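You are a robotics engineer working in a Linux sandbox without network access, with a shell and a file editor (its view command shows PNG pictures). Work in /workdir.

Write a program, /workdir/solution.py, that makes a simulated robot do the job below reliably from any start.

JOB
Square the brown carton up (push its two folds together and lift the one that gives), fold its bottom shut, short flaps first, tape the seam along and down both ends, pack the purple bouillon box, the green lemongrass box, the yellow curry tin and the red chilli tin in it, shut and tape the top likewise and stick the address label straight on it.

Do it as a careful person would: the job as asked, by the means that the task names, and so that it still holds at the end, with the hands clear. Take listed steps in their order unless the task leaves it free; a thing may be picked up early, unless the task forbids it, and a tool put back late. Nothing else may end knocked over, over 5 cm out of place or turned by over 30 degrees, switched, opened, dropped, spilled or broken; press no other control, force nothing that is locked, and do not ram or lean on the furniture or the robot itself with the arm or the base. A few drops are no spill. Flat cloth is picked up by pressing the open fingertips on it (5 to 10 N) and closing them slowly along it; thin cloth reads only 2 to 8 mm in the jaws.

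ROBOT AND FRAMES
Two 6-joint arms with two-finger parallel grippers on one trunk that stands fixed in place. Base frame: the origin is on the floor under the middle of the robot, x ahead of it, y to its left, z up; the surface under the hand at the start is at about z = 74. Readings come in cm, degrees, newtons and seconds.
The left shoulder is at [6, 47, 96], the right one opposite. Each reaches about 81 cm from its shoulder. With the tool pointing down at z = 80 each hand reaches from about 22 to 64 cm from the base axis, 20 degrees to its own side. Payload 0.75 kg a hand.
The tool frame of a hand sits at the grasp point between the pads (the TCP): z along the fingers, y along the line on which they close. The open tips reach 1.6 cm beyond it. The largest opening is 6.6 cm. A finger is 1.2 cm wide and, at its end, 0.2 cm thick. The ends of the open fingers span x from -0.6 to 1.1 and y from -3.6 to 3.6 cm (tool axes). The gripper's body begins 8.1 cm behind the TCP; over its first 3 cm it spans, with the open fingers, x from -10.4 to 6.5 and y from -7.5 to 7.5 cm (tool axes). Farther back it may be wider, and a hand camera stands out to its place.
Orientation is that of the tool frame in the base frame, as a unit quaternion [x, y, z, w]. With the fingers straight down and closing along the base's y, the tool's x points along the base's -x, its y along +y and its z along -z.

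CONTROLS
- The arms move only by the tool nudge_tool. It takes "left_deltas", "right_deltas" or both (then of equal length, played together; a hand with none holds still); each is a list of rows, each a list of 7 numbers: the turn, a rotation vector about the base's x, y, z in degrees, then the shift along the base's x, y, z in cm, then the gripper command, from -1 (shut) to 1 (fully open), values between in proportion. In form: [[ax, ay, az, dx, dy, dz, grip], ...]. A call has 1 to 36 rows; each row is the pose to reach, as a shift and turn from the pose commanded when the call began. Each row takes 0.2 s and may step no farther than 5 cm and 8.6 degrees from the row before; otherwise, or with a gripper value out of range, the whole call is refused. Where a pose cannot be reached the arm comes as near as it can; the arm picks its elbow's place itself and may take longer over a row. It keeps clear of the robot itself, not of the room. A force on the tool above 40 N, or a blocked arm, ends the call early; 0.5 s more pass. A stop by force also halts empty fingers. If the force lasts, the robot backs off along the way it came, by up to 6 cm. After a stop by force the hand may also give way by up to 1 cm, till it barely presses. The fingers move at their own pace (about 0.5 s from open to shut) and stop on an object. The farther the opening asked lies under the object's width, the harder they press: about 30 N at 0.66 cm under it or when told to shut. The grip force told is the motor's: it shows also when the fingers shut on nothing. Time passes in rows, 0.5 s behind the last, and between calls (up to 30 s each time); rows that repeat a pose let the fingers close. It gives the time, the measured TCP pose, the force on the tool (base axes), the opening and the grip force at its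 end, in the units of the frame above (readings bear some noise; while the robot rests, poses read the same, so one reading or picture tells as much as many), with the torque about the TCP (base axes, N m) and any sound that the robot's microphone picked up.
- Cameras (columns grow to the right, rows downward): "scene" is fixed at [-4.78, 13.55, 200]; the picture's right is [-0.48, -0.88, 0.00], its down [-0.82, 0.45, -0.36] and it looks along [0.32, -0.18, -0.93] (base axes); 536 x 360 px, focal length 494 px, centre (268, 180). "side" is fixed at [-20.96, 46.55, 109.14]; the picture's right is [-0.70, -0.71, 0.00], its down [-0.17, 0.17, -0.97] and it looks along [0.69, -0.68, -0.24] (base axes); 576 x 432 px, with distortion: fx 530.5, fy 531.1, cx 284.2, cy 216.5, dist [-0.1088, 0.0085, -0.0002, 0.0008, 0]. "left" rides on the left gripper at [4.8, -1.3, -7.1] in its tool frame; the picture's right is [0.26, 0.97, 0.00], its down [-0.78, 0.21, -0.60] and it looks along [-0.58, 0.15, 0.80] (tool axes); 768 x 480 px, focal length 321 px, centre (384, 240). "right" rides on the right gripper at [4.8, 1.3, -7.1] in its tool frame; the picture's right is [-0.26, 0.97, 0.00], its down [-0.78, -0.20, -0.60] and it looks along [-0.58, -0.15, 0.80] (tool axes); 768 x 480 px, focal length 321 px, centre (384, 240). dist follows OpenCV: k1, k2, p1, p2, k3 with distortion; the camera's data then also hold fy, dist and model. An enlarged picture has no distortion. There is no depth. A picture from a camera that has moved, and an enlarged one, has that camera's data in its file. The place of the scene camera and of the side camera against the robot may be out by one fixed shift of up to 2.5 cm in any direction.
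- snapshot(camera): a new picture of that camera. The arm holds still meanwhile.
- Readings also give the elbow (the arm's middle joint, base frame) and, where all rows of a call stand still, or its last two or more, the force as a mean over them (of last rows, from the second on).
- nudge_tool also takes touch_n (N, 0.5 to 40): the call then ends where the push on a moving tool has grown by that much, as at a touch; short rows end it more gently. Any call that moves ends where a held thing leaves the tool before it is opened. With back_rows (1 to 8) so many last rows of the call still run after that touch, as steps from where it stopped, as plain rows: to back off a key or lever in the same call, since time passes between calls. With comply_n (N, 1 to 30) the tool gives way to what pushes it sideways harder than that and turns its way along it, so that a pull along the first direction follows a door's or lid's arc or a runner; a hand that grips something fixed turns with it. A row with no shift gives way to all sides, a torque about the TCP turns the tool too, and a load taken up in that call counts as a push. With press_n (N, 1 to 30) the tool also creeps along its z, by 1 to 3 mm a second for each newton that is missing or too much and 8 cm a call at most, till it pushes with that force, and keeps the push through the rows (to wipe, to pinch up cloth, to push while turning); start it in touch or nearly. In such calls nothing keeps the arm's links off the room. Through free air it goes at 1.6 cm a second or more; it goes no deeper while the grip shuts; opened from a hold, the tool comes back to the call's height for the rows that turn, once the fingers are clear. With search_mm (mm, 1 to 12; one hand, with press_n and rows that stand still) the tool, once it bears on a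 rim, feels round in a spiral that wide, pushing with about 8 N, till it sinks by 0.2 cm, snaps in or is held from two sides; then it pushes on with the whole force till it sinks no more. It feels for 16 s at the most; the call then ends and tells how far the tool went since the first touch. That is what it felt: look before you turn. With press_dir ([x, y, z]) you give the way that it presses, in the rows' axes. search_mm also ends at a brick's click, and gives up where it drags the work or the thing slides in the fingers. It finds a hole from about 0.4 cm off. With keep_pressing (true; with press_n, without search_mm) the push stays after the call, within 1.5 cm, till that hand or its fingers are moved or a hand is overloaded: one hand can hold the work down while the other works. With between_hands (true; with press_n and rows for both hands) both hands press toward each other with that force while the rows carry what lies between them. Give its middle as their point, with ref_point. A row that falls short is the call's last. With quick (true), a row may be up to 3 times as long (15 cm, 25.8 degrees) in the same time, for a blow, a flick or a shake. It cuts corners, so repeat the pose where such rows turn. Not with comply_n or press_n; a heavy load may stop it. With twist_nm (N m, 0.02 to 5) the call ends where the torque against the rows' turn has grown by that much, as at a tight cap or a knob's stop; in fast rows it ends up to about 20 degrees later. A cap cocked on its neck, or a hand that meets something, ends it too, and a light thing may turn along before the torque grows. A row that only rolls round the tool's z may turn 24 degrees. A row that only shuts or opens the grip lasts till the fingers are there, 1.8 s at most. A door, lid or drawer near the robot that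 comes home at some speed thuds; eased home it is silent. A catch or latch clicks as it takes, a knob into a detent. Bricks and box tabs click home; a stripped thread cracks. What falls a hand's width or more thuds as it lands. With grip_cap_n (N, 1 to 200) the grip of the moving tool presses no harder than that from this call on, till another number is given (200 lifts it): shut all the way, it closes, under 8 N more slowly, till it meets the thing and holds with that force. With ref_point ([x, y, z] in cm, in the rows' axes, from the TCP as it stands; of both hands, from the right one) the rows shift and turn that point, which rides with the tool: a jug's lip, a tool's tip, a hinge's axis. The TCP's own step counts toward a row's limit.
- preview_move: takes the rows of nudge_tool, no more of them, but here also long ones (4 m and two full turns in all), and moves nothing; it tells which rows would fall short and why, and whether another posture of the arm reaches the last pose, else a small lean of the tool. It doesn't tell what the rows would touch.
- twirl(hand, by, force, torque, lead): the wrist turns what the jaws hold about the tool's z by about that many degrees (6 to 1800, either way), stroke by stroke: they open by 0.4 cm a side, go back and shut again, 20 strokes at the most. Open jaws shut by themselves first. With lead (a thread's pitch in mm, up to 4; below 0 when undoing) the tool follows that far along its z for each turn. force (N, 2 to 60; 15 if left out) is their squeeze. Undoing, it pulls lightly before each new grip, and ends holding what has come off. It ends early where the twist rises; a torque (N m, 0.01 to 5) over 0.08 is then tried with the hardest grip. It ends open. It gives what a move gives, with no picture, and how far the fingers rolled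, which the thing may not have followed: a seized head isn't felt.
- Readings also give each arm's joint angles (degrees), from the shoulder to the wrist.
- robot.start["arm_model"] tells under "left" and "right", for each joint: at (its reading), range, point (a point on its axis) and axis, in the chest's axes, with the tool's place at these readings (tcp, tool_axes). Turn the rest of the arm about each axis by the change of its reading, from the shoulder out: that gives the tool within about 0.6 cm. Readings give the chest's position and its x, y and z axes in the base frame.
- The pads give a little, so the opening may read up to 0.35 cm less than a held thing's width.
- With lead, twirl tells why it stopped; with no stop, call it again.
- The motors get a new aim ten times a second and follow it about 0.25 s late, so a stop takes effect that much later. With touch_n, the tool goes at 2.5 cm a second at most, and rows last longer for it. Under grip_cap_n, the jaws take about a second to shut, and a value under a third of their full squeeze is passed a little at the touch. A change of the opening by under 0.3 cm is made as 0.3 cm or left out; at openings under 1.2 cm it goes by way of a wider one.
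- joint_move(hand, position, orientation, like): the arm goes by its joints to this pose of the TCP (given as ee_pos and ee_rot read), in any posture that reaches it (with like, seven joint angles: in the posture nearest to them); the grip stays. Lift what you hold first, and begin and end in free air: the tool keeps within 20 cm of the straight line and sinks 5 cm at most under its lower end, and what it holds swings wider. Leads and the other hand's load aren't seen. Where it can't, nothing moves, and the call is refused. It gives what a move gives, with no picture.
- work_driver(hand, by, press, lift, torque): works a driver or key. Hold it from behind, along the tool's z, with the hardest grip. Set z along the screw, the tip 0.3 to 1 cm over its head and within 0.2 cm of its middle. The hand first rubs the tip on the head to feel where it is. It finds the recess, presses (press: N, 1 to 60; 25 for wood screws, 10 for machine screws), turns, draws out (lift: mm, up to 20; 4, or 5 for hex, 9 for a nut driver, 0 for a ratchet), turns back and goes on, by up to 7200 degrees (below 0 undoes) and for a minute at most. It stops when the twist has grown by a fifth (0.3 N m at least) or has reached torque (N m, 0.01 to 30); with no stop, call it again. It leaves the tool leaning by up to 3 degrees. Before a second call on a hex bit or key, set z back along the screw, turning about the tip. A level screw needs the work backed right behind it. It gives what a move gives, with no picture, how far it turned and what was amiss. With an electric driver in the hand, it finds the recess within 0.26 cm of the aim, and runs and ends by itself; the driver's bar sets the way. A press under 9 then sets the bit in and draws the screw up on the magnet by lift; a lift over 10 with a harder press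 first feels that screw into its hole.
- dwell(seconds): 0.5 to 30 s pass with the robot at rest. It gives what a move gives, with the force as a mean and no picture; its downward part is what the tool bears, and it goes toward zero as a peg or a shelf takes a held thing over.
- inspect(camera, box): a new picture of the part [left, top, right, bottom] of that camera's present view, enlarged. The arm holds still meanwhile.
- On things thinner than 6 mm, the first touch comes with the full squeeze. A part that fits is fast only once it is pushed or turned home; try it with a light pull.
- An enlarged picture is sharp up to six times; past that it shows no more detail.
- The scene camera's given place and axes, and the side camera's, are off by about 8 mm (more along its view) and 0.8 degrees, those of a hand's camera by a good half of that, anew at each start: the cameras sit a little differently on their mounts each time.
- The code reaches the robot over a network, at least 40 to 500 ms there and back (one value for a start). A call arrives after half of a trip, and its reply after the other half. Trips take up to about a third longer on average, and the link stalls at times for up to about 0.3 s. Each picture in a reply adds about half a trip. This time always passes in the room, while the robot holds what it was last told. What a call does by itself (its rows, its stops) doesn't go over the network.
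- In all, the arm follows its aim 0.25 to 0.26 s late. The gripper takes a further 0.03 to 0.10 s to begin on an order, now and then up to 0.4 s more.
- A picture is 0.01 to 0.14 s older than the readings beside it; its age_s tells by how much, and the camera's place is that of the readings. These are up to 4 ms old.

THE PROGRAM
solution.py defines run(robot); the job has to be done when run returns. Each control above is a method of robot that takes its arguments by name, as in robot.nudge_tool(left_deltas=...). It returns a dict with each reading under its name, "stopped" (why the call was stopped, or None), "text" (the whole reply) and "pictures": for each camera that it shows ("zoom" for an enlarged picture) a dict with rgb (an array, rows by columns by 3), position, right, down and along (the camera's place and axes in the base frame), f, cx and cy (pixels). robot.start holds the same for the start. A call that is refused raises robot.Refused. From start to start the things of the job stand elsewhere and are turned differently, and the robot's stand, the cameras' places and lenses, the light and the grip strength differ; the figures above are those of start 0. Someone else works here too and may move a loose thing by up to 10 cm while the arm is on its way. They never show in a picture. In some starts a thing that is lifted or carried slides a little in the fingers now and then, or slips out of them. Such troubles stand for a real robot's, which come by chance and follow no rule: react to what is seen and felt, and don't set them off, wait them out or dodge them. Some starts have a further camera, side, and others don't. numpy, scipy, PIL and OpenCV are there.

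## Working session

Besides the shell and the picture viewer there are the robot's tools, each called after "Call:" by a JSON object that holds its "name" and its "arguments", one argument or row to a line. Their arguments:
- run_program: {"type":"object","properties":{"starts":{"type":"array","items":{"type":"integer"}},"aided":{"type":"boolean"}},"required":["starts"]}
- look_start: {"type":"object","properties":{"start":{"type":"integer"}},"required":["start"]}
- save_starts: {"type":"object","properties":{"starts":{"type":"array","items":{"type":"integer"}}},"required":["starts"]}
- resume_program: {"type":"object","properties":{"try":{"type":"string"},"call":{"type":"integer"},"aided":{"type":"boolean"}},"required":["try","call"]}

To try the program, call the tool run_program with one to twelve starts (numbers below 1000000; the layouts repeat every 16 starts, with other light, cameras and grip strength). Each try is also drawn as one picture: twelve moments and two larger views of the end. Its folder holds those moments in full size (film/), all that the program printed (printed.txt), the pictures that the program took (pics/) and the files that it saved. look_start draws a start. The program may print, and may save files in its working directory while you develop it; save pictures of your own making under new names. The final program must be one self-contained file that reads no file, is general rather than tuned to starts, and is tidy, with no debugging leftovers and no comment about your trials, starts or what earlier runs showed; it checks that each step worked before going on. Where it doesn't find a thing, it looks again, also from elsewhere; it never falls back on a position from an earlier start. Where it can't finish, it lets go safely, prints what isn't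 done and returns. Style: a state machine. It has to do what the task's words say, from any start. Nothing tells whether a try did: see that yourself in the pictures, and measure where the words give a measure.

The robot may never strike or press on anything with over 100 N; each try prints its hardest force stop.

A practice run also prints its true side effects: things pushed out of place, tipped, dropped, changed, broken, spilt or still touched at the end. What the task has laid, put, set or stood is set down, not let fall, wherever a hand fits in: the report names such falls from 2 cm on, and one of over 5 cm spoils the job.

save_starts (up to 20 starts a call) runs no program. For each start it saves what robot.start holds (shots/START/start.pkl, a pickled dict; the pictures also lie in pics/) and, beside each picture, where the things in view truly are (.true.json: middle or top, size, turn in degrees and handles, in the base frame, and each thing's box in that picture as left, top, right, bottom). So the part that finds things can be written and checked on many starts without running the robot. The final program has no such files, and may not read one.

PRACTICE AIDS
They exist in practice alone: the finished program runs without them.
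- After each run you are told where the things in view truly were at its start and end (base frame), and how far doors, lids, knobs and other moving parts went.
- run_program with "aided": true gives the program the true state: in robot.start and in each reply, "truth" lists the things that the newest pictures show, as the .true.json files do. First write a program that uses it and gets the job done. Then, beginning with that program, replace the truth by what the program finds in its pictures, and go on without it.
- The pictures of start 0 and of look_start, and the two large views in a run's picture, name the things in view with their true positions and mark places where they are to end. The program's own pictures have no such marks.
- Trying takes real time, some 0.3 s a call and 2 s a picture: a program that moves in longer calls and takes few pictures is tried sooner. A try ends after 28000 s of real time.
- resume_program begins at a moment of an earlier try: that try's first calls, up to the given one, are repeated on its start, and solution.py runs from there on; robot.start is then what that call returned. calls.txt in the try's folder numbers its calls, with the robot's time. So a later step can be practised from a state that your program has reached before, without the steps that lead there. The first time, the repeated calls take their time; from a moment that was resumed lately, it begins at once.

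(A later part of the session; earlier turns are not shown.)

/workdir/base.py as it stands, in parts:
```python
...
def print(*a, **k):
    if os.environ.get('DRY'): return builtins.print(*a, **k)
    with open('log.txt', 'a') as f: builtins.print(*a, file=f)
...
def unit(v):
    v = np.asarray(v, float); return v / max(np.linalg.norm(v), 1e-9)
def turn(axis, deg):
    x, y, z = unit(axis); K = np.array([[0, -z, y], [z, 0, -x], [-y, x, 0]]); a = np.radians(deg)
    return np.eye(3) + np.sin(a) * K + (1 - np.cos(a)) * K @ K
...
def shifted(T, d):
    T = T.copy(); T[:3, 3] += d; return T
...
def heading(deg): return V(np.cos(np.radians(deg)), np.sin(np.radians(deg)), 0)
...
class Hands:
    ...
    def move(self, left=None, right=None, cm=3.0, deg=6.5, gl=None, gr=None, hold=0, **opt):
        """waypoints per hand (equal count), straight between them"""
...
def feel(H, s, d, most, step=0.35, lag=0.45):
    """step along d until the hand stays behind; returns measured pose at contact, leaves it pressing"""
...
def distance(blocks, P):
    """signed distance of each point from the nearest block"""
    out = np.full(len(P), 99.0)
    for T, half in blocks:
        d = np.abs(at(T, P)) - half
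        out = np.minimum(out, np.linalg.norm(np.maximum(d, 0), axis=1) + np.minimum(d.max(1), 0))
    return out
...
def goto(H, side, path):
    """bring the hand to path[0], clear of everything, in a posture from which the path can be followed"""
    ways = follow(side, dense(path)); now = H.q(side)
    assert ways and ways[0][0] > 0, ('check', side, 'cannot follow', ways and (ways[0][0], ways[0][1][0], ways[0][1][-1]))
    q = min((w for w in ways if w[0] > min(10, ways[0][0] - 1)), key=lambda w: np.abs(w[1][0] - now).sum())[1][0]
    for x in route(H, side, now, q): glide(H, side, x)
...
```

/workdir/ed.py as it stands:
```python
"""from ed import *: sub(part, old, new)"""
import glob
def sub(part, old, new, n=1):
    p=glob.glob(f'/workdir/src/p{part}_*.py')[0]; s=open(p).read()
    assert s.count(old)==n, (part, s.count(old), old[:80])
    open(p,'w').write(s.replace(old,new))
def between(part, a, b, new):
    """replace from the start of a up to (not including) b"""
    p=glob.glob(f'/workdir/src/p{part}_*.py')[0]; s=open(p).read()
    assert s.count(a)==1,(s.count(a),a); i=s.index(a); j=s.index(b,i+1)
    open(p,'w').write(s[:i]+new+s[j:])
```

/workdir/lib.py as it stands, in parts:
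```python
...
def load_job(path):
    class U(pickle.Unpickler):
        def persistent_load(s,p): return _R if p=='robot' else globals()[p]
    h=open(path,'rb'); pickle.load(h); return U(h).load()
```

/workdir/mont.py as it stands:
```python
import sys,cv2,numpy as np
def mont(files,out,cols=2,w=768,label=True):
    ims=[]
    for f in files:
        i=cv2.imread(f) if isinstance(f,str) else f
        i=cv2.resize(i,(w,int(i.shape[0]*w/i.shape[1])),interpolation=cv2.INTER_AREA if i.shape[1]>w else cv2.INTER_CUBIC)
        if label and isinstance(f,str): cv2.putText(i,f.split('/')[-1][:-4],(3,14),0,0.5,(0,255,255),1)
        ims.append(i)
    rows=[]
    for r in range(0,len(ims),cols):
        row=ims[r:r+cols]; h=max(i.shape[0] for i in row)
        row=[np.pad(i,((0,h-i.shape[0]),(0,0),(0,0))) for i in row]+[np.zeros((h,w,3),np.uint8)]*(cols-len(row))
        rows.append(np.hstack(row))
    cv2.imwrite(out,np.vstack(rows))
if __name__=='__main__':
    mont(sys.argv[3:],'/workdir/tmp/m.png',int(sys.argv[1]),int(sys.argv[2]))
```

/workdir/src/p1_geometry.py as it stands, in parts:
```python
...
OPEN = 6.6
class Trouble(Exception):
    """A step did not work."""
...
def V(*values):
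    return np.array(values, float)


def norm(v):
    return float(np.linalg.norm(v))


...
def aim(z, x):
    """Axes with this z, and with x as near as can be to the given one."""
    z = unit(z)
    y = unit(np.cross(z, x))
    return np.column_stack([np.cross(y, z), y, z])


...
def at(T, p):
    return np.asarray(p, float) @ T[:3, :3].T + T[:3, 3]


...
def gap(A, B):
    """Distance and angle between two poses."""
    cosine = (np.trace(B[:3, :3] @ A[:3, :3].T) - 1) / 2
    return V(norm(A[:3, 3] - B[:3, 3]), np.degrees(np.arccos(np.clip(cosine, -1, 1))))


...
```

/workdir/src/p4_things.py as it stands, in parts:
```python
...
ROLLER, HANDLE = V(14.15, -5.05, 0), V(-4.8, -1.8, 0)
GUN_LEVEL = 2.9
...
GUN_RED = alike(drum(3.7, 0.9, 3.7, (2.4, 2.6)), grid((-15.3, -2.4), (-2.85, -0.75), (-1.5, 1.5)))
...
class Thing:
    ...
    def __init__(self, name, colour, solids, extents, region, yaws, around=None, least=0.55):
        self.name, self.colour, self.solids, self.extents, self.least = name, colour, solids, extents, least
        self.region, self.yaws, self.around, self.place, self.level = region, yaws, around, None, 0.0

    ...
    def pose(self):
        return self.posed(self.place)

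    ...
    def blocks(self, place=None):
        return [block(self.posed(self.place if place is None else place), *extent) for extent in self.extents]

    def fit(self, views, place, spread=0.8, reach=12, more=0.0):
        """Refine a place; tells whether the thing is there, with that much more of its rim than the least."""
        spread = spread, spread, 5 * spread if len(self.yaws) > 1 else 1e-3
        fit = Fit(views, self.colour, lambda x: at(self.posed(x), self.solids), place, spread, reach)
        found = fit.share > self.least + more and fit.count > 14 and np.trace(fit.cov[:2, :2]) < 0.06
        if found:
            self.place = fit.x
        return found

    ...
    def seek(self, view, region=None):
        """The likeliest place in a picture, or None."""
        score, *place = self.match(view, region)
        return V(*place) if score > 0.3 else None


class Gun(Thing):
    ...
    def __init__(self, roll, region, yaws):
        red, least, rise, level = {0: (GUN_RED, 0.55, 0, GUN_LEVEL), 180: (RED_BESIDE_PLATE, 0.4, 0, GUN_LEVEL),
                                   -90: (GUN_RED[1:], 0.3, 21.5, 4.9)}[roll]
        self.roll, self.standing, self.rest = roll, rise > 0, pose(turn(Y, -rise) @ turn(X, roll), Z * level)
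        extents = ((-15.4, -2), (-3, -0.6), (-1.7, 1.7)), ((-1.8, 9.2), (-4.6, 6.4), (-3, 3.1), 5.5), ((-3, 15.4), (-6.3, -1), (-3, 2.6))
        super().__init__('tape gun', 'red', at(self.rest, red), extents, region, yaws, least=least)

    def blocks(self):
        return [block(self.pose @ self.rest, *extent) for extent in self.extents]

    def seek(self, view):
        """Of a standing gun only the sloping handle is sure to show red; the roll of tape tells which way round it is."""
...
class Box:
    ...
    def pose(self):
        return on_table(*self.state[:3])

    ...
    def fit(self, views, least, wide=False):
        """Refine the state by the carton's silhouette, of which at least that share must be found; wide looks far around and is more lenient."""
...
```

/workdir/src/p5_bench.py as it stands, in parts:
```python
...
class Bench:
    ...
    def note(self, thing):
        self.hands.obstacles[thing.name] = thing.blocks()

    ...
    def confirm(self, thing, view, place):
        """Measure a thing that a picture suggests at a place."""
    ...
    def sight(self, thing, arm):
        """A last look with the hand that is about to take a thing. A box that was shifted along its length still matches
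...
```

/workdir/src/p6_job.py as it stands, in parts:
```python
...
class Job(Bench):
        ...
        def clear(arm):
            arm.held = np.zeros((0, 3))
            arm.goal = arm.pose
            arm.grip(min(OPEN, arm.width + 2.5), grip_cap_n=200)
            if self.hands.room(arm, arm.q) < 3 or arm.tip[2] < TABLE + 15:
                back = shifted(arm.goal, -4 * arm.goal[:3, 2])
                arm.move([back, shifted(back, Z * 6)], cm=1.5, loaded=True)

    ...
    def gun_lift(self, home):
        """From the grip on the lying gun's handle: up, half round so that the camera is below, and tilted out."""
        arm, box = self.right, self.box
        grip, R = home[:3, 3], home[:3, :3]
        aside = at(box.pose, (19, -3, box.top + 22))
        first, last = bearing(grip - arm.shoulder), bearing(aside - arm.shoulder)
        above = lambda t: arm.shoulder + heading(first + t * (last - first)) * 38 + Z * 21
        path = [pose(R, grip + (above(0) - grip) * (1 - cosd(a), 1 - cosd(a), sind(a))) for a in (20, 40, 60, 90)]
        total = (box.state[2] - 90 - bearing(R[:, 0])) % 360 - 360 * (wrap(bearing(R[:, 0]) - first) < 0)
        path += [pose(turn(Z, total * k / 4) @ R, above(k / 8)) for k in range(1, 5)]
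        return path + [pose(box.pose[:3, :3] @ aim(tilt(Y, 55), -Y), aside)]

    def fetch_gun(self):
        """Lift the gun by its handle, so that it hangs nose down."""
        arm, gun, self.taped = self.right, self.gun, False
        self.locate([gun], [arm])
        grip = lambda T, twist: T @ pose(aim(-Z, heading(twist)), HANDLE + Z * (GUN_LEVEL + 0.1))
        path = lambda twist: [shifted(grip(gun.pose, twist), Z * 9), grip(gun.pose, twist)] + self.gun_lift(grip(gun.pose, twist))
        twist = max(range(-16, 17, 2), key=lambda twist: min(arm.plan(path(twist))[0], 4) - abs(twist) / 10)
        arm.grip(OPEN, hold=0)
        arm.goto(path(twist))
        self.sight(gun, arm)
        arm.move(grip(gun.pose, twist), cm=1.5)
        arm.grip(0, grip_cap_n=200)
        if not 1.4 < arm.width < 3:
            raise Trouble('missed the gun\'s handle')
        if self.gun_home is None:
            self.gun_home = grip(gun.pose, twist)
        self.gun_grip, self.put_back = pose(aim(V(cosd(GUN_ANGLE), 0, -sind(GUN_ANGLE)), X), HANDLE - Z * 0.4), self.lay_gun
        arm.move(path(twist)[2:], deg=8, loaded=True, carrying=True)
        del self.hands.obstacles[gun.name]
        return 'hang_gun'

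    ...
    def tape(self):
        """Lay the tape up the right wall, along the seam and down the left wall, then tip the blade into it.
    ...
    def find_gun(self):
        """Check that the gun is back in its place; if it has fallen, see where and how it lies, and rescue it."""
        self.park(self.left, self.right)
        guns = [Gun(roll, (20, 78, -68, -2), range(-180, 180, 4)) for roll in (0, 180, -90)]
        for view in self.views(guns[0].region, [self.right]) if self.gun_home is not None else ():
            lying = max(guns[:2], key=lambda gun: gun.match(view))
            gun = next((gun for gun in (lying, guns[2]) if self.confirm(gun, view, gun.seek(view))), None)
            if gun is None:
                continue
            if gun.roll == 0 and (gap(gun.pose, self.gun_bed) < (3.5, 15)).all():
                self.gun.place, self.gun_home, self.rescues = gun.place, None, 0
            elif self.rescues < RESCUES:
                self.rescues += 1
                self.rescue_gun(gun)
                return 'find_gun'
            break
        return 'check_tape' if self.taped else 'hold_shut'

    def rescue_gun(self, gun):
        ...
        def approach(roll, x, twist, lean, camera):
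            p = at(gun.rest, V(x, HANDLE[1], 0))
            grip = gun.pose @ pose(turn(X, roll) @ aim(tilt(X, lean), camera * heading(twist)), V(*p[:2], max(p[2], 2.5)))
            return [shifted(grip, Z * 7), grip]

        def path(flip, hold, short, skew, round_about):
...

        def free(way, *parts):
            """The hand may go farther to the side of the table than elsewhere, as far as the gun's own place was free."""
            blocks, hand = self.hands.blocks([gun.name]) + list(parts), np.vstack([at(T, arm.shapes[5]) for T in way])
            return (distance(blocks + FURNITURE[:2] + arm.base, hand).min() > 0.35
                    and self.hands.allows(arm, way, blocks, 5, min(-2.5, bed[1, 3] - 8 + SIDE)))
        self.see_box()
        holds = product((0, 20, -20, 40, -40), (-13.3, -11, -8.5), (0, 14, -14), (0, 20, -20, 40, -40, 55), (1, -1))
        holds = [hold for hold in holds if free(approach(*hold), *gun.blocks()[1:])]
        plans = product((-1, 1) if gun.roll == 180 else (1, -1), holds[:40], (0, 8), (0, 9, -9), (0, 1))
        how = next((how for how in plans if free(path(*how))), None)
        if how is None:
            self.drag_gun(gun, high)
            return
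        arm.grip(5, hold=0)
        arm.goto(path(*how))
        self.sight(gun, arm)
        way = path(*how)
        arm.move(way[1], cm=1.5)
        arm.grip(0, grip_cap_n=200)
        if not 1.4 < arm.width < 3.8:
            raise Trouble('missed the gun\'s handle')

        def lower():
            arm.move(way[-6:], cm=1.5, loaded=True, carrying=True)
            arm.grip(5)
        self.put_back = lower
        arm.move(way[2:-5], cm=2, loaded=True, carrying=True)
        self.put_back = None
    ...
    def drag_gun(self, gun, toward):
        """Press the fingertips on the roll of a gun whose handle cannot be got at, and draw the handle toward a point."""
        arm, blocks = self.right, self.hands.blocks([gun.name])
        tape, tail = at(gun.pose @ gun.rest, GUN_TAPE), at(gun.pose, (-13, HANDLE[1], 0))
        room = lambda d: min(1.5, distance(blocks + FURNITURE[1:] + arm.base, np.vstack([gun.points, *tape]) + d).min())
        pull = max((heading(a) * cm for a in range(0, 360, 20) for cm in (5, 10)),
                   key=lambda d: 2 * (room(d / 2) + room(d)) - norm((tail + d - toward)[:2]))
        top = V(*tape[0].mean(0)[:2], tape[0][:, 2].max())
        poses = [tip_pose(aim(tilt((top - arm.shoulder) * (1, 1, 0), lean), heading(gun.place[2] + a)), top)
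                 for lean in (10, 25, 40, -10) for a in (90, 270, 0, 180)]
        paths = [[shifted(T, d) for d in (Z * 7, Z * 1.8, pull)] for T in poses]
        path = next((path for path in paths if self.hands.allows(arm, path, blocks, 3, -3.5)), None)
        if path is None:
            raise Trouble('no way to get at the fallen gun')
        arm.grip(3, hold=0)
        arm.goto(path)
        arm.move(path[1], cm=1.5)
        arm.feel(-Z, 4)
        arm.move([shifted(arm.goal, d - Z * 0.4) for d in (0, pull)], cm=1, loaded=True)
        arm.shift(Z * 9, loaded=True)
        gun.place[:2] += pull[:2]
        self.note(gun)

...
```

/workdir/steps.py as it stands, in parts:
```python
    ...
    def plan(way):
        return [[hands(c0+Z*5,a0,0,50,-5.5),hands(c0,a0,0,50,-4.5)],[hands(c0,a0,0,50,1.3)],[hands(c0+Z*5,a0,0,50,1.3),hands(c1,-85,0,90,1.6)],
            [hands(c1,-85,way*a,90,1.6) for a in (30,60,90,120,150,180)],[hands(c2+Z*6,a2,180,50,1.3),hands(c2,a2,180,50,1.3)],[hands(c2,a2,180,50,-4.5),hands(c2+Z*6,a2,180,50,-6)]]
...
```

View /workdir/tmp/m.png

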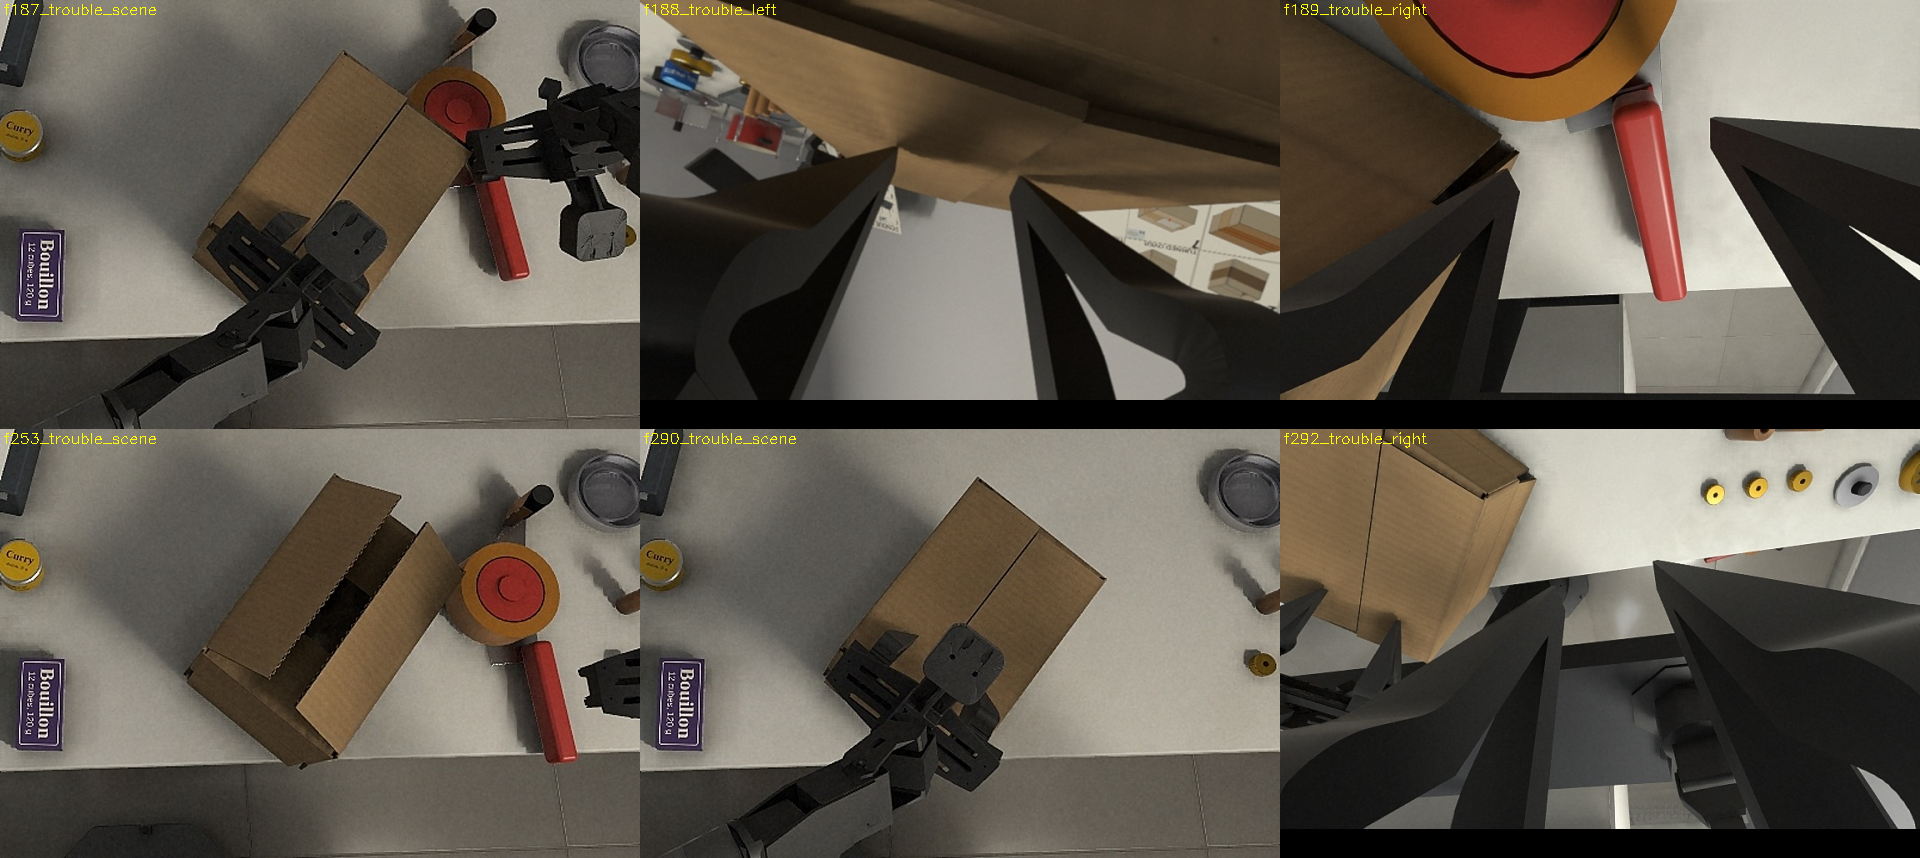

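```bash
cd /workdir; for s in 121 123 129 122 131; do echo $s $(ls runs/144_start$s | grep trouble_scene | cut -c1-4 | tr '\n' ' '); done; R=144_start121; n=$(grep -n "missed the gun" runs/$R/log.txt | head -1 | cut -d: -f1); sed -n "$((n-22)),${n}p" runs/$R/log.txt | grep -v 'snaps\|inspe' | cut -c1-200; R=144_start129;  n=$(grep -n "TEST DROP 2" runs/$R/log.txt | head -1 | cut -d: -f1); sed -n "$((n-16)),${n}p" runs/$R/log.txt | grep -v 'snaps\|inspe' | cut -c1-200; R=144_start123;  n=$(grep -n "row 19" runs/$R/log.txt | head -1 | cut -d: -f1); sed -n "$((n-18)),${n}p" runs/$R/log.txt | grep -v 'snaps\|inspe' | cut -c1-200
```

```text
121 f229 f305 f323 f339 f355 f371 f387 f403
123 f221 f251 f266 f282 f303 f317
129 f228 f305 f316 f326 f336 f352 f364 f374
122 f279 f345 f355 f364 f373 f382 f391 f400
131 f253 f303 f339 f372 f415
312 546s park:1064<let_go:1345 joint L0 tip[57.9 29.7 113.7] q[26 4 86 -29 41 38]
313 548s park:1064<let_go:1345 joint L0 tip[32.8 69.6 104.6] q[-41 -24 120 1 51 -4]
== find_gun at call 313 t 548 cpu 25
    fit 315_070 red share 0.22 n 29 x[66.7 -47.8 -67.3] sd 0.13 | tin [36.9, 17.5, 75.8] 82.0 t0
    fit 316_071 red share 0.76 n 48 x[65.9 -44.9 106.5] sd 0.14 | tin [36.9, 17.5, 75.8] 82.0 t0
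    fit 317_072 card share 0.75 n 180 x[41.3 -13.5 -43.7 87.5 90. 90. 90. 90. 6.2 -2.9 -0.3 1.7] sd 0.05
      truth front[36. -18.9 86.6] yaw -44.0 tilt 90 
318 553s rescue_gun:1998<find_gun:1956 nudge R1 tip[32.9 -69.5 104.8] lag[0.1 -0 0 ] a0 F[2 -3 -1] w4.98
319 556s rescue_gun:1999<find_gun:1956 joint R0 tip[68.6 -52.6 82.2] q[-11 43 77 37 30 49]
    fit 320_073 red share 0.84 n 78 x[66. -44.8 105.7] sd 0.10 | tin [36.9, 17.5, 75.8] 82.0 t0 | gun [65.8, -45.2, 78.9] 106.0 t90
321 558s rescue_gun:2002<find_gun:1956 nudge R6 tip[70.8 -55.2 79.8] lag[-1.4 2.4 -3.5] a5 F[-5 -3 21] w4.65
322 560s rescue_gun:2003<find_gun:1956 nudge R2 tip[70.3 -54.5 77.9] lag[-0.9 1.7 -1.7] a3 F[4 -5 10] w0.00
    find_gun:1956 rescue_gun:2005
      truth front[ 36.  -18.9  86.6] yaw -44.0 tilt 90 
!! find_gun: missed the gun's handle
    fit 297_072 tape share 0.57 n 111 x[0.7 -0.6 0.6 -1.2 1. 1.1] sd 0.14 roll [55.9 -30.7 103.6] roller [51.5 -26.9 93.1] | gun [55.4, -29.3, 107.3] -83.0 t88
298 475s roll:1836<hang_gun:1806 nudge R2 tip[54.5 -26.5 111.9] lag[-0.1 0.2 1.4] a2 F[10 2 -0] w2.18
    fit 300_073 tape share 0.54 n 98 x[0.1 -0.3 -0. -0.9 -0.1 0.4] sd 0.15 roll [55.8 -30.5 103.8] roller [51.4 -26.7 93.3] | gun [55.1, -28.9, 107.4] -69.0 t89
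== tape at call 298 t 475 cpu 19
== return_gun at call 298 t 475 cpu 19
301 478s park:1064<return_gun:1938 joint L0 tip[56 52.1 109.2] q[-1 -6 106 -27 25 14]
302 480s park:1064<return_gun:1938 joint L0 tip[33 69.3 104.9] q[-40 -24 119 1 51 -1]
303 488s lay_gun:1929<return_gun:1940 nudge R36 tip[43.6 -54.2 115 ] lag[-0.3 0.2 0.4] a1 F[-1 1 -6] w2.18
304 492s lay_gun:1929<return_gun:1940 nudge R19 tip[45.8 -56.3 98.1] lag[0 -0.1 0.3] a1 F[0 0 3] w3.17 | heard: thud
    return_gun:1940 lay_gun:1929 move:329 move:441 play:2281
      truth front[51.1 -5.1 93.8] yaw -21.0 tilt 146 
!! return_gun: TEST DROP 2 row 47 of 50
237 316s drag_gun:2036<find_gun:1956 nudge R12 tip[53.7 -42.8 80.2] lag[-0.5 -1.4 -0.9] a1 F[-7 3 10] w3.00
238 317s drag_gun:2037<find_gun:1956 nudge R4 tip[53.1 -44.2 88.2] lag[0 0 0.1] a0 F[0 -1 -4] w2.98
== find_gun at call 238 t 317 cpu 13
239 320s park:1064<find_gun:1945 joint R0 tip[32.9 -69.8 105 ] q[-40 -24 119 -1 50 1]
    fit 241_058 red share 0.88 n 96 x[51.4 -39.1 -36.5] sd 0.08 | tin [51.6, 21.8, 75.8] 17.0 t0
    fit 242_059 card share 0.84 n 247 x[40.9 -14.3 -38.8 87. 90. 90. 90. 90. 2.8 -2. 0.1 1. ] sd 0.04
      truth front[35.7 -19.8 86.6] yaw -38.0 tilt 90 
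243 322s rescue_gun:1998<find_gun:1956 nudge R1 tip[32.9 -69.8 105 ] lag[0 -0 -0] a0 F[-1 -1 -2] w4.97
244 324s rescue_gun:1999<find_gun:1956 joint R0 tip[45.2 -32.8 81.8] q[20 24 102 -0 55 56]
    fit 245_060 red share 0.93 n 91 x[51.6 -39.4 -37.3] sd 0.13 | tin [51.6, 21.8, 75.8] 17.0 t0 | gun [51.3, -38.6, 76.7] -36.0 t176
246 326s rescue_gun:2002<find_gun:1956 nudge R6 tip[45.9 -32.7 75.1] lag[-0 -0.1 0.2] a1 F[-2 -1 3] w4.97
247 327s rescue_gun:2003<find_gun:1956 nudge R2 tip[46 -32.6 75.1] lag[-0.1 -0.1 0.2] a0 F[-3 -0 -0] w2.17
248 334s rescue_gun:2011<find_gun:1956 nudge R36 tip[43.7 -42.3 115.3] lag[-0 -0 0.1] a0 F[-4 -0 -6] w2.17
249 342s rescue_gun:2011<find_gun:1956 nudge R34 tip[57.1 -46.6 101.4] lag[0.3 -0.1 -0.1] a0 F[0 0 -1] w2.17
250 346s rescue_gun:2013<find_gun:1956 nudge R28 tip[45.4 -43.8 91.1] lag[-7.2 2.1 -15.6] a25 F[-1 -0 -4] w2.25 STOP stopped in row 19 (right hand): the force on the tool passed its limit at 40 N (the
```

```bash
cd /workdir; R=runs/144_start; python3 mont.py 4 480 ${R}121/f316_071_0.jpg ${R}121/f320_073_0.jpg ${R}121/f325_trouble_right.jpg ${R}123/f221_trouble_scene.jpg ${R}123/f251_trouble_scene.jpg ${R}123/f253_trouble_right.jpg ${R}131/f303_trouble_scene.jpg ${R}131/f341_trouble_right.jpg
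```

```text
(no output)
```

View /workdir/tmp/m.png

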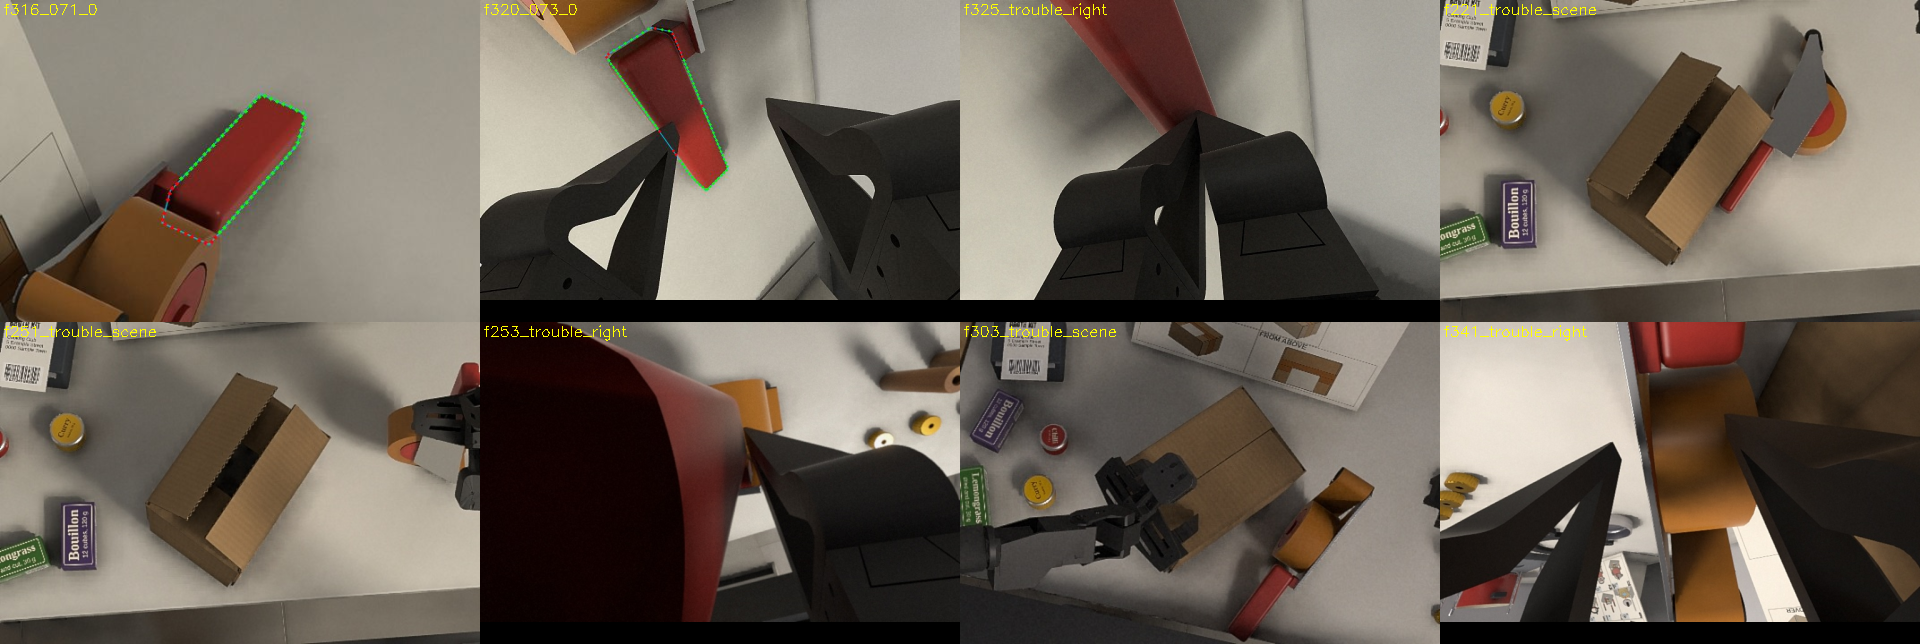

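```bash
cd /workdir; R=144_start131; n=$(grep -n "TEST DROP 2" runs/$R/log.txt | head -1 | cut -d: -f1); tail -n +$n runs/$R/log.txt | grep -v 'snaps\|inspe\|park\|clear:\|truth front\| card ' | sed 's/| tin [^|]*//' | cut -c1-170 | head -50
```

```text
!! fetch_gun: TEST DROP 2 row 7 of 41
== find_gun at call 311 t 490 cpu 22
    fit 313_075 red share 0.32 n 36 x[32.2 -32.4 -26.9] sd 0.14 
    fit 314_076 red share 0.93 n 71 x[32.9 -30.7 -24.2] sd 0.10 
316 495s drag_gun:2032<find_gun:1956 nudge R1 tip[32.7 -69.5 104.6] lag[0 -0 0] a0 F[2 -1 -3] w2.99
317 497s drag_gun:2033<find_gun:1956 joint R0 tip[36.4 -32.3 91.6] q[26 -5 122 0 53 139]
318 499s drag_gun:2034<find_gun:1956 nudge R5 tip[36.3 -32.3 86.6] lag[0 0.1 0 ] a0 F[0 0 4] w2.99
319 500s drag_gun:2035<find_gun:1956 nudge R2 tip[36.2 -32.3 86.2] lag[0.2 0.1 -0 ] a1 F[-1 -1 3] w2.99
320 502s drag_gun:2035<find_gun:1956 nudge R2 tip[36.2 -32.3 85.8] lag[0.1 0.1 0.1] a1 F[2 0 4] w2.99
321 503s drag_gun:2035<find_gun:1956 nudge R2 tip[36.2 -32.3 85.5] lag[0.2 0.1 0.1] a1 F[-0 1 2] w2.99
322 504s drag_gun:2035<find_gun:1956 nudge R2 tip[36.1 -32.4 85.1] lag[0.2 0.1 0.1] a1 F[2 0 3] w2.99
323 505s drag_gun:2035<find_gun:1956 nudge R2 tip[36.2 -32.3 84.8] lag[0.1 0.1 0 ] a0 F[1 2 3] w2.99
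324 506s drag_gun:2035<find_gun:1956 nudge R2 tip[36.3 -32.2 84.6] lag[0 0 -0.1] a0 F[0 -1 8] w2.99
325 507s drag_gun:2035<find_gun:1956 nudge R2 tip[36.4 -32.2 84.6] lag[-0.1 -0.1 -0.5] a0 F[-2 -3 16] w2.99
326 510s drag_gun:2036<find_gun:1956 nudge R12 tip[44 -38.7 83.8] lag[-0.1 0.1 -0.1] a0 F[-6 -1 1] w2.99
327 512s drag_gun:2037<find_gun:1956 nudge R4 tip[44.1 -38.6 93.2] lag[-0.1 0 -0.5] a1 F[1 0 -4] w2.99
== find_gun at call 327 t 512 cpu 24
    fit 330_078 red share 0.34 n 38 x[27. -24.2 150.7] sd 0.15 
    fit 331_079 red share 0.34 n 28 x[42.8 -34.7 -23.4] sd 0.17 
333 518s rescue_gun:1998<find_gun:1956 nudge R1 tip[32.7 -69.5 104.7] lag[0 -0.1 -0.1] a0 F[4 -1 -1] w5.00
334 520s rescue_gun:1999<find_gun:1956 joint R0 tip[26.7 -66.5 105.4] q[-39 -42 133 -8 49 -5]
335 522s rescue_gun:1999<find_gun:1956 joint R0 tip[29.8 -32.8 98.9] q[45 -20 124 -19 71 73]
336 524s rescue_gun:1999<find_gun:1956 joint R0 tip[33.4 -30.2 82.4] q[44 5 134 -32 37 92]
    fit 337_081 red share 0.13 n 10 x[42.8 -34.6 -25. ] sd 0.74 | gun [34.5, -29.1, 78.9] -36.0 t90
    fit 338_082 red share 0.10 n 11 x[43. -34.6 -25. ] sd 0.48 | gun [34.5, -29.2, 78.9] -36.0 t90
    find_gun:1956 rescue_gun:2000 sight:1113
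!! find_gun: the tape gun is not where it was
== find_gun at call 345 t 533 cpu 26
    fit 347_083 red share 0.18 n 19 x[34.2 -30.3 -30.2] sd 0.16 
    fit 348_084 red share 0.81 n 65 x[34.7 -29.3 -34.8] sd 0.11 
350 536s drag_gun:2032<find_gun:1956 nudge R1 tip[32.6 -69.4 104.4] lag[-0 -0 -0.3] a0 F[4 -3 1] w2.99
351 539s drag_gun:2033<find_gun:1956 joint R0 tip[37.4 -31.7 91.3] q[26 -2 119 -0 54 150]
352 541s drag_gun:2034<find_gun:1956 nudge R5 tip[37.5 -31.6 86.5] lag[0.2 0.1 0.1] a1 F[1 1 3] w2.99
353 542s drag_gun:2035<find_gun:1956 nudge R2 tip[37.6 -31.5 86.2] lag[0.1 0 0 ] a0 F[0 1 3] w2.99
354 543s drag_gun:2035<find_gun:1956 nudge R2 tip[37.6 -31.5 85.9] lag[0.2 0 0 ] a0 F[0 1 3] w2.99
355 544s drag_gun:2035<find_gun:1956 nudge R2 tip[37.6 -31.5 85.5] lag[0.1 -0 0 ] a0 F[1 0 4] w2.99
356 546s drag_gun:2035<find_gun:1956 nudge R2 tip[37.6 -31.5 85.2] lag[0.1 -0 -0 ] a0 F[0 1 3] w2.99
357 547s drag_gun:2035<find_gun:1956 nudge R2 tip[37.6 -31.5 84.8] lag[0.2 0 -0 ] a0 F[1 -1 4] w2.99
358 548s drag_gun:2035<find_gun:1956 nudge R2 tip[37.7 -31.4 84.5] lag[0.1 -0 -0.1] a0 F[-1 -1 8] w2.99
359 549s drag_gun:2035<find_gun:1956 nudge R2 tip[37.8 -31.4 84.5] lag[-0 -0.1 -0.4] a1 F[-2 -2 15] w2.99
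360 552s drag_gun:2036<find_gun:1956 nudge R12 tip[45.6 -37.9 83.8] lag[-0.2 0 -0.1] a0 F[-4 -1 1] w2.99
361 554s drag_gun:2037<find_gun:1956 nudge R4 tip[45.6 -38 93.2] lag[-0.1 0.1 -0.5] a1 F[0 -0 -4] w2.99
== find_gun at call 361 t 554 cpu 28
    fit 364_086 red share 0.31 n 34 x[43.9 -36.9 -37.7] sd 0.15 
    fit 365_087 red share 0.45 n 37 x[43.6 -34.9 -37.6] sd 0.13 
367 560s rescue_gun:1998<find_gun:1956 nudge R1 tip[32.7 -69.5 104.7] lag[0 -0.1 -0 ] a0 F[3 -1 -2] w5.00
368 565s rescue_gun:1999<find_gun:1956 joint R0 tip[32 -47 103.1] q[10 -34 126 -12 68 -22]
369 568s rescue_gun:1999<find_gun:1956 joint R0 tip[36.1 -28.7 82.4] q[55 13 137 -76 42 147]
    fit 370_089 red share 0.48 n 30 x[43. -35.6 -44.1] sd 0.60 | gun [36.2, -27.7, 78.9] -45.0 t90
    fit 371_090 red share 0.34 n 30 x[43. -35.6 -44.1] sd 0.60 | gun [36.2, -27.7, 78.9] -45.0 t90
```

```bash
cd /workdir; for r in runs/13[3-9]* runs/14[0-4]*; do [ -f $r/log.txt ] && grep -B7 'red share.*| gun .* t\(8[5-9]\|9[0-5]\)$' $r/log.txt | grep 'red share' | sed 's/| tin [^|]*//' | sed "s/^ */$(basename $r) /" | cut -c1-130; done | grep -v '144_start121\|141_start124\|144_start131' | head -50
```

```text
134_start69 fit 263_065 red share 0.96 n 47 x[61.1 -42. 85. ] sd 0.23 | gun [61.6, -41.5, 78.9] 85.0 t90
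144_start123 fit 258_061 red share 0.48 n 57 x[45.6 -59.6 -135. ] sd 0.11 | gun [46.1, -59.4, 78.9] -143.0 t90
144_start123 fit 264_063 red share 0.54 n 27 x[44.9 -60.3 -138.3] sd 0.26 | gun [46.1, -59.4, 78.9] -143.0 t90
144_start123 fit 265_064 red share 0.25 n 40 x[45.7 -59.5 -134.5] sd 0.14 | gun [46.1, -59.4, 78.9] -143.0 t90
144_start123 fit 274_065 red share 0.46 n 54 x[45.5 -59.6 -135.1] sd 0.11 | gun [46.1, -59.4, 78.9] -143.0 t90
144_start123 fit 280_067 red share 0.54 n 27 x[44.8 -60.3 -138.3] sd 0.26 | gun [46.1, -59.4, 78.9] -143.0 t90
144_start123 fit 281_068 red share 0.27 n 41 x[45.6 -59.5 -134.6] sd 0.12 | gun [46.1, -59.4, 78.9] -143.0 t90
144_start123 fit 290_069 red share 0.47 n 55 x[45.6 -59.6 -135.2] sd 0.11 | gun [46.1, -59.4, 78.9] -143.0 t90
144_start123 fit 296_071 red share 0.51 n 25 x[44.9 -60.3 -138.4] sd 0.27 | gun [46.1, -59.4, 78.9] -143.0 t90
144_start123 fit 297_072 red share 0.26 n 40 x[45.6 -59.5 -134.4] sd 0.13 | gun [46.1, -59.4, 78.9] -143.0 t90
144_start123 fit 310_073 red share 0.32 n 36 x[42.9 -42.2 -181.4] sd 0.11 | gun [43.1, -43.2, 78.9] 175.0 t90
144_start123 fit 311_074 red share 0.97 n 74 x[43.1 -43.4 175.2] sd 0.10 | gun [43.1, -43.2, 78.9] 175.0 t90
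144_start123 fit 315_076 red share 0.80 n 69 x[42.9 -43.6 174.6] sd 0.18 | gun [43.1, -43.2, 78.9] 175.0 t90
144_start129 fit 312_074 red share 0.33 n 37 x[20.5 -32.1 157.1] sd 0.14 | gun [36.2, -40.7, 78.9] -22.0 t90
144_start129 fit 313_075 red share 0.87 n 71 x[36. -40.9 -21.4] sd 0.11 | gun [36.2, -40.7, 78.9] -22.0 t90
144_start129 fit 322_078 red share 0.32 n 37 x[20.5 -32.1 157.1] sd 0.14 | gun [36.2, -40.7, 78.9] -22.0 t90
144_start129 fit 323_079 red share 0.84 n 69 x[36. -40.9 -21.3] sd 0.11 | gun [36.2, -40.7, 78.9] -22.0 t90
144_start129 fit 332_082 red share 0.32 n 37 x[20.5 -32.1 157.1] sd 0.14 | gun [36.2, -40.7, 78.9] -22.0 t90
144_start129 fit 333_083 red share 0.84 n 69 x[36. -40.9 -21.4] sd 0.11 | gun [36.2, -40.7, 78.9] -22.0 t90
144_start129 fit 342_086 red share 0.33 n 37 x[20.5 -32.1 157.1] sd 0.14 | gun [36.2, -40.7, 78.9] -22.0 t90
144_start129 fit 343_087 red share 0.83 n 68 x[36. -40.9 -21.4] sd 0.11 | gun [36.2, -40.7, 78.9] -22.0 t90
144_start129 fit 350_090 red share 0.81 n 48 x[35.8 -41.1 -21.8] sd 0.19 | gun [36.2, -40.7, 78.9] -22.0 t90
144_start129 fit 360_091 red share 0.33 n 37 x[21. -31.4 154.8] sd 0.14 | gun [36.3, -40.7, 78.9] -24.0 t90
144_start129 fit 361_092 red share 0.79 n 65 x[36.1 -40.8 -23.6] sd 0.11 | gun [36.3, -40.7, 78.9] -24.0 t90
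144_start129 fit 370_095 red share 0.33 n 37 x[21. -31.4 154.8] sd 0.14 | gun [36.3, -40.7, 78.9] -24.0 t90
144_start129 fit 371_096 red share 0.80 n 66 x[36.1 -40.8 -23.3] sd 0.11 | gun [36.3, -40.7, 78.9] -24.0 t90
```

```bash
cd /workdir; python3 - <<'EOF'
from ed import *
sub(4, "-90: (GUN_RED[1:], 0.3, 21.5, 4.9)", "-90: (GUN_RED[1:], 0.57, 21.5, 4.9)")
sub(4, """        found = fit.share > self.least + more and fit.count > 14 and np.trace(fit.cov[:2, :2]) < 0.06
        if found:
            self.place = fit.x
""", """        found = fit.share > self.least + more and fit.count > 14 and np.trace(fit.cov[:2, :2]) < 0.06
        if found:
            self.place, self.share = fit.x, fit.share
""")
sub(4, "self.region, self.yaws, self.around, self.place, self.level = region, yaws, around, None, 0.0",
       "self.region, self.yaws, self.around = region, yaws, around\n        self.place, self.level, self.share = None, 0.0, 0.0")
sub(6, """            gun = next((gun for gun in (lying, guns[2]) if self.confirm(gun, view, gun.seek(view))), None)
            if gun is None:
                continue
""", """            found = [gun for gun in (lying, guns[2]) if self.confirm(gun, view, gun.seek(view))]
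            if not found:
                continue
            gun = max(found, key=lambda gun: gun.share - gun.least)
            self.note(gun)
""")
sub(6, "            return [shifted(grip, Z * 7), grip]\n", "            return [grip @ pose(p=-7 * Z), grip]\n")
sub(6, """        holds = [hold for hold in holds if free(approach(*hold), *gun.blocks()[1:])]
        plans = product((-1, 1) if gun.roll == 180 else (1, -1), holds[:40], (0, 8), (0, 9, -9), (0, 1))
        how = next((how for how in plans if free(path(*how))), None)
""", """        untried = lambda grip: not any((gap(grip, F) < (3, 25)).all() for _, F in self.failed)
        holds = [hold for hold in holds if untried(approach(*hold)[1]) and free(approach(*hold), *gun.blocks()[1:])]
        plans = product((-1, 1) if gun.roll == 180 else (1, -1), holds[:40], (0, 8), (0, 9, -9), (0, 1))
        hangs_well = lambda flip, hold, *_: flip > 0 or hold[1] < -12
        how = next((how for how in plans if hangs_well(*how) and free(path(*how))), None)
""")
sub(6, """        way = path(*how)
        arm.move(way[1], cm=1.5)
""", """        way = path(*how)
        self.failed.append((arm, way[1]))
        arm.move(way[:2], cm=1.5)
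""")
sub(6, """            raise Trouble('missed the gun\\'s handle')

        def lower():
""", """            raise Trouble('missed the gun\\'s handle')
        self.failed.clear()

        def lower():
""")
sub(6, '''"""Press the fingertips on the roll of a gun whose handle cannot be got at, and draw the handle toward a point."""''',
 '''"""Bring a handle that cannot be got at nearer to a point: the fingertips press on the roll of a lying gun and push that of a standing one."""''')
sub(6, "top = V(*tape[0].mean(0)[:2], tape[0][:, 2].max())\n", "top = V(*tape[0].mean(0)[:2], tape[0][:, 2].max()) - gun.standing * (5 * unit(pull) + 2 * Z)\n")
sub(6, "for d in (Z * 7, Z * 1.8, pull)] for T in poses]", "for d in (Z * 7, Z * (0.4 if gun.standing else 1.5), pull)] for T in poses]")
sub(6, """        arm.feel(-Z, 4)
""", """        if not gun.standing:
            arm.feel(-Z, 4)
""")
sub(6, "for cm in (5, 10)),\n", "for cm in (7, 11)),\n")
between(6, "        grip = lambda T, twist: T @ pose(aim(-Z, heading(twist))", "        arm.grip(0, grip_cap_n=200)\n        if not 1.4 < arm.width < 3:", '''        grip = lambda twist, roll: gun.pose @ pose(turn(X, roll) @ aim(-Z, heading(twist)), HANDLE + Z * (GUN_LEVEL + 0.1))
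        path = lambda how: [shifted(grip(*how), Z * 9), grip(*how)] + self.gun_lift(grip(*how))

        def worth(how):
            room = distance(self.box.blocks(), np.vstack([at(T, arm.shapes[-1]) for T in path(how)[:2]])).min()
            return min(arm.plan(path(how))[0], 4) + 3 * min(room, 1.5) - norm(how) / 10
        how = max(product(range(-16, 17, 2), range(0, 25, 6)), key=worth)
        arm.grip(OPEN, hold=0)
        arm.goto(path(how))
        self.sight(gun, arm)
        arm.move(grip(*how), cm=1.5)
''')
sub(6, "self.gun_home = grip(gun.pose, twist)", "self.gun_home = grip(*how)")
sub(6, "arm.move(path(twist)[2:], deg=8", "arm.move(path(how)[2:], deg=8")
sub(6, '"""Lift the gun by its handle, so that it hangs nose down."""', '"""Lift the gun by its handle, so that it hangs nose down. Next to the carton the hand leans away from it."""')
sub(6, "        grip, R = home[:3, 3], home[:3, :3]\n", "        grip, R = home[:3, 3], aim(-Z, home[:3, 0])\n")
sub(6, "        total = (box.state[2] - 90", "        path[0][:3, :3] = home[:3, :3]\n        total = (box.state[2] - 90")
EOF
cat > tmp/fg.py <<'EOF'
from lib import *
for R in sorted(glob.glob('runs/144_*'))+['runs/141_start125']:
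    job=load_job(sorted(glob.glob(R+'/job_*fetch_gun.pkl'))[0]); arm,gun,self=job.right,job.gun,job
    grip = lambda twist, roll: gun.pose @ pose(turn(X, roll) @ aim(-Z, heading(twist)), HANDLE + Z * (GUN_LEVEL + 0.1))
    path = lambda how: [shifted(grip(*how), Z * 9), grip(*how)] + self.gun_lift(grip(*how))
    room=lambda how: distance(self.box.blocks(), np.vstack([at(T, arm.shapes[-1]) for T in path(how)[:2]])).min()
    t=time.time(); how = max(product(range(-16, 17, 2), range(0, 25, 6)), key=lambda how:min(arm.plan(path(how))[0], 4) + 3 * min(room(how), 1.5) - norm(how) / 10)
    print(R,how,room((how[0],0)),room(how),arm.plan(path(how))[0],round(time.time()-t,1),job.edge)
EOF
PYTHONPATH=.:$PYTHONPATH python3 tmp/fg.py
```

```text
runs/144_start120 (0, 0) -0.04483517180571628 -0.04483517180571628 5.1902453352520865 1.0 28.42481362656738
runs/144_start121 (-6, 0) 12.60854044466356 12.60854044466356 5.168786339163404 1.0 22.281426551061028
runs/144_start122 (0, 0) 20.433585416657696 20.433585416657696 13.809209880637908 1.3 16.045402638462996
runs/144_start123 (0, 0) 7.254030741337388 7.254030741337388 5.631298130663595 1.0 22.333645412475512
runs/144_start124 (4, 0) 18.977511809839477 18.977511809839477 4.853642299389236 1.2 23.013919490028446
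runs/144_start126 (6, 0) 14.696712290836944 14.696712290836944 4.9488005149126195 1.2 26.88370152155998
runs/144_start129 (4, 0) 18.75930948494606 18.75930948494606 4.476623631556379 1.2 16.215793928367955
runs/144_start131 (-2, 0) 11.734129976894662 11.734129976894662 5.306579507861585 1.1 24.029005167169835
runs/141_start125 (0, 0) 25.655078408859417 25.655078408859417 12.846980934240548 1.2 27.728283747746282
```

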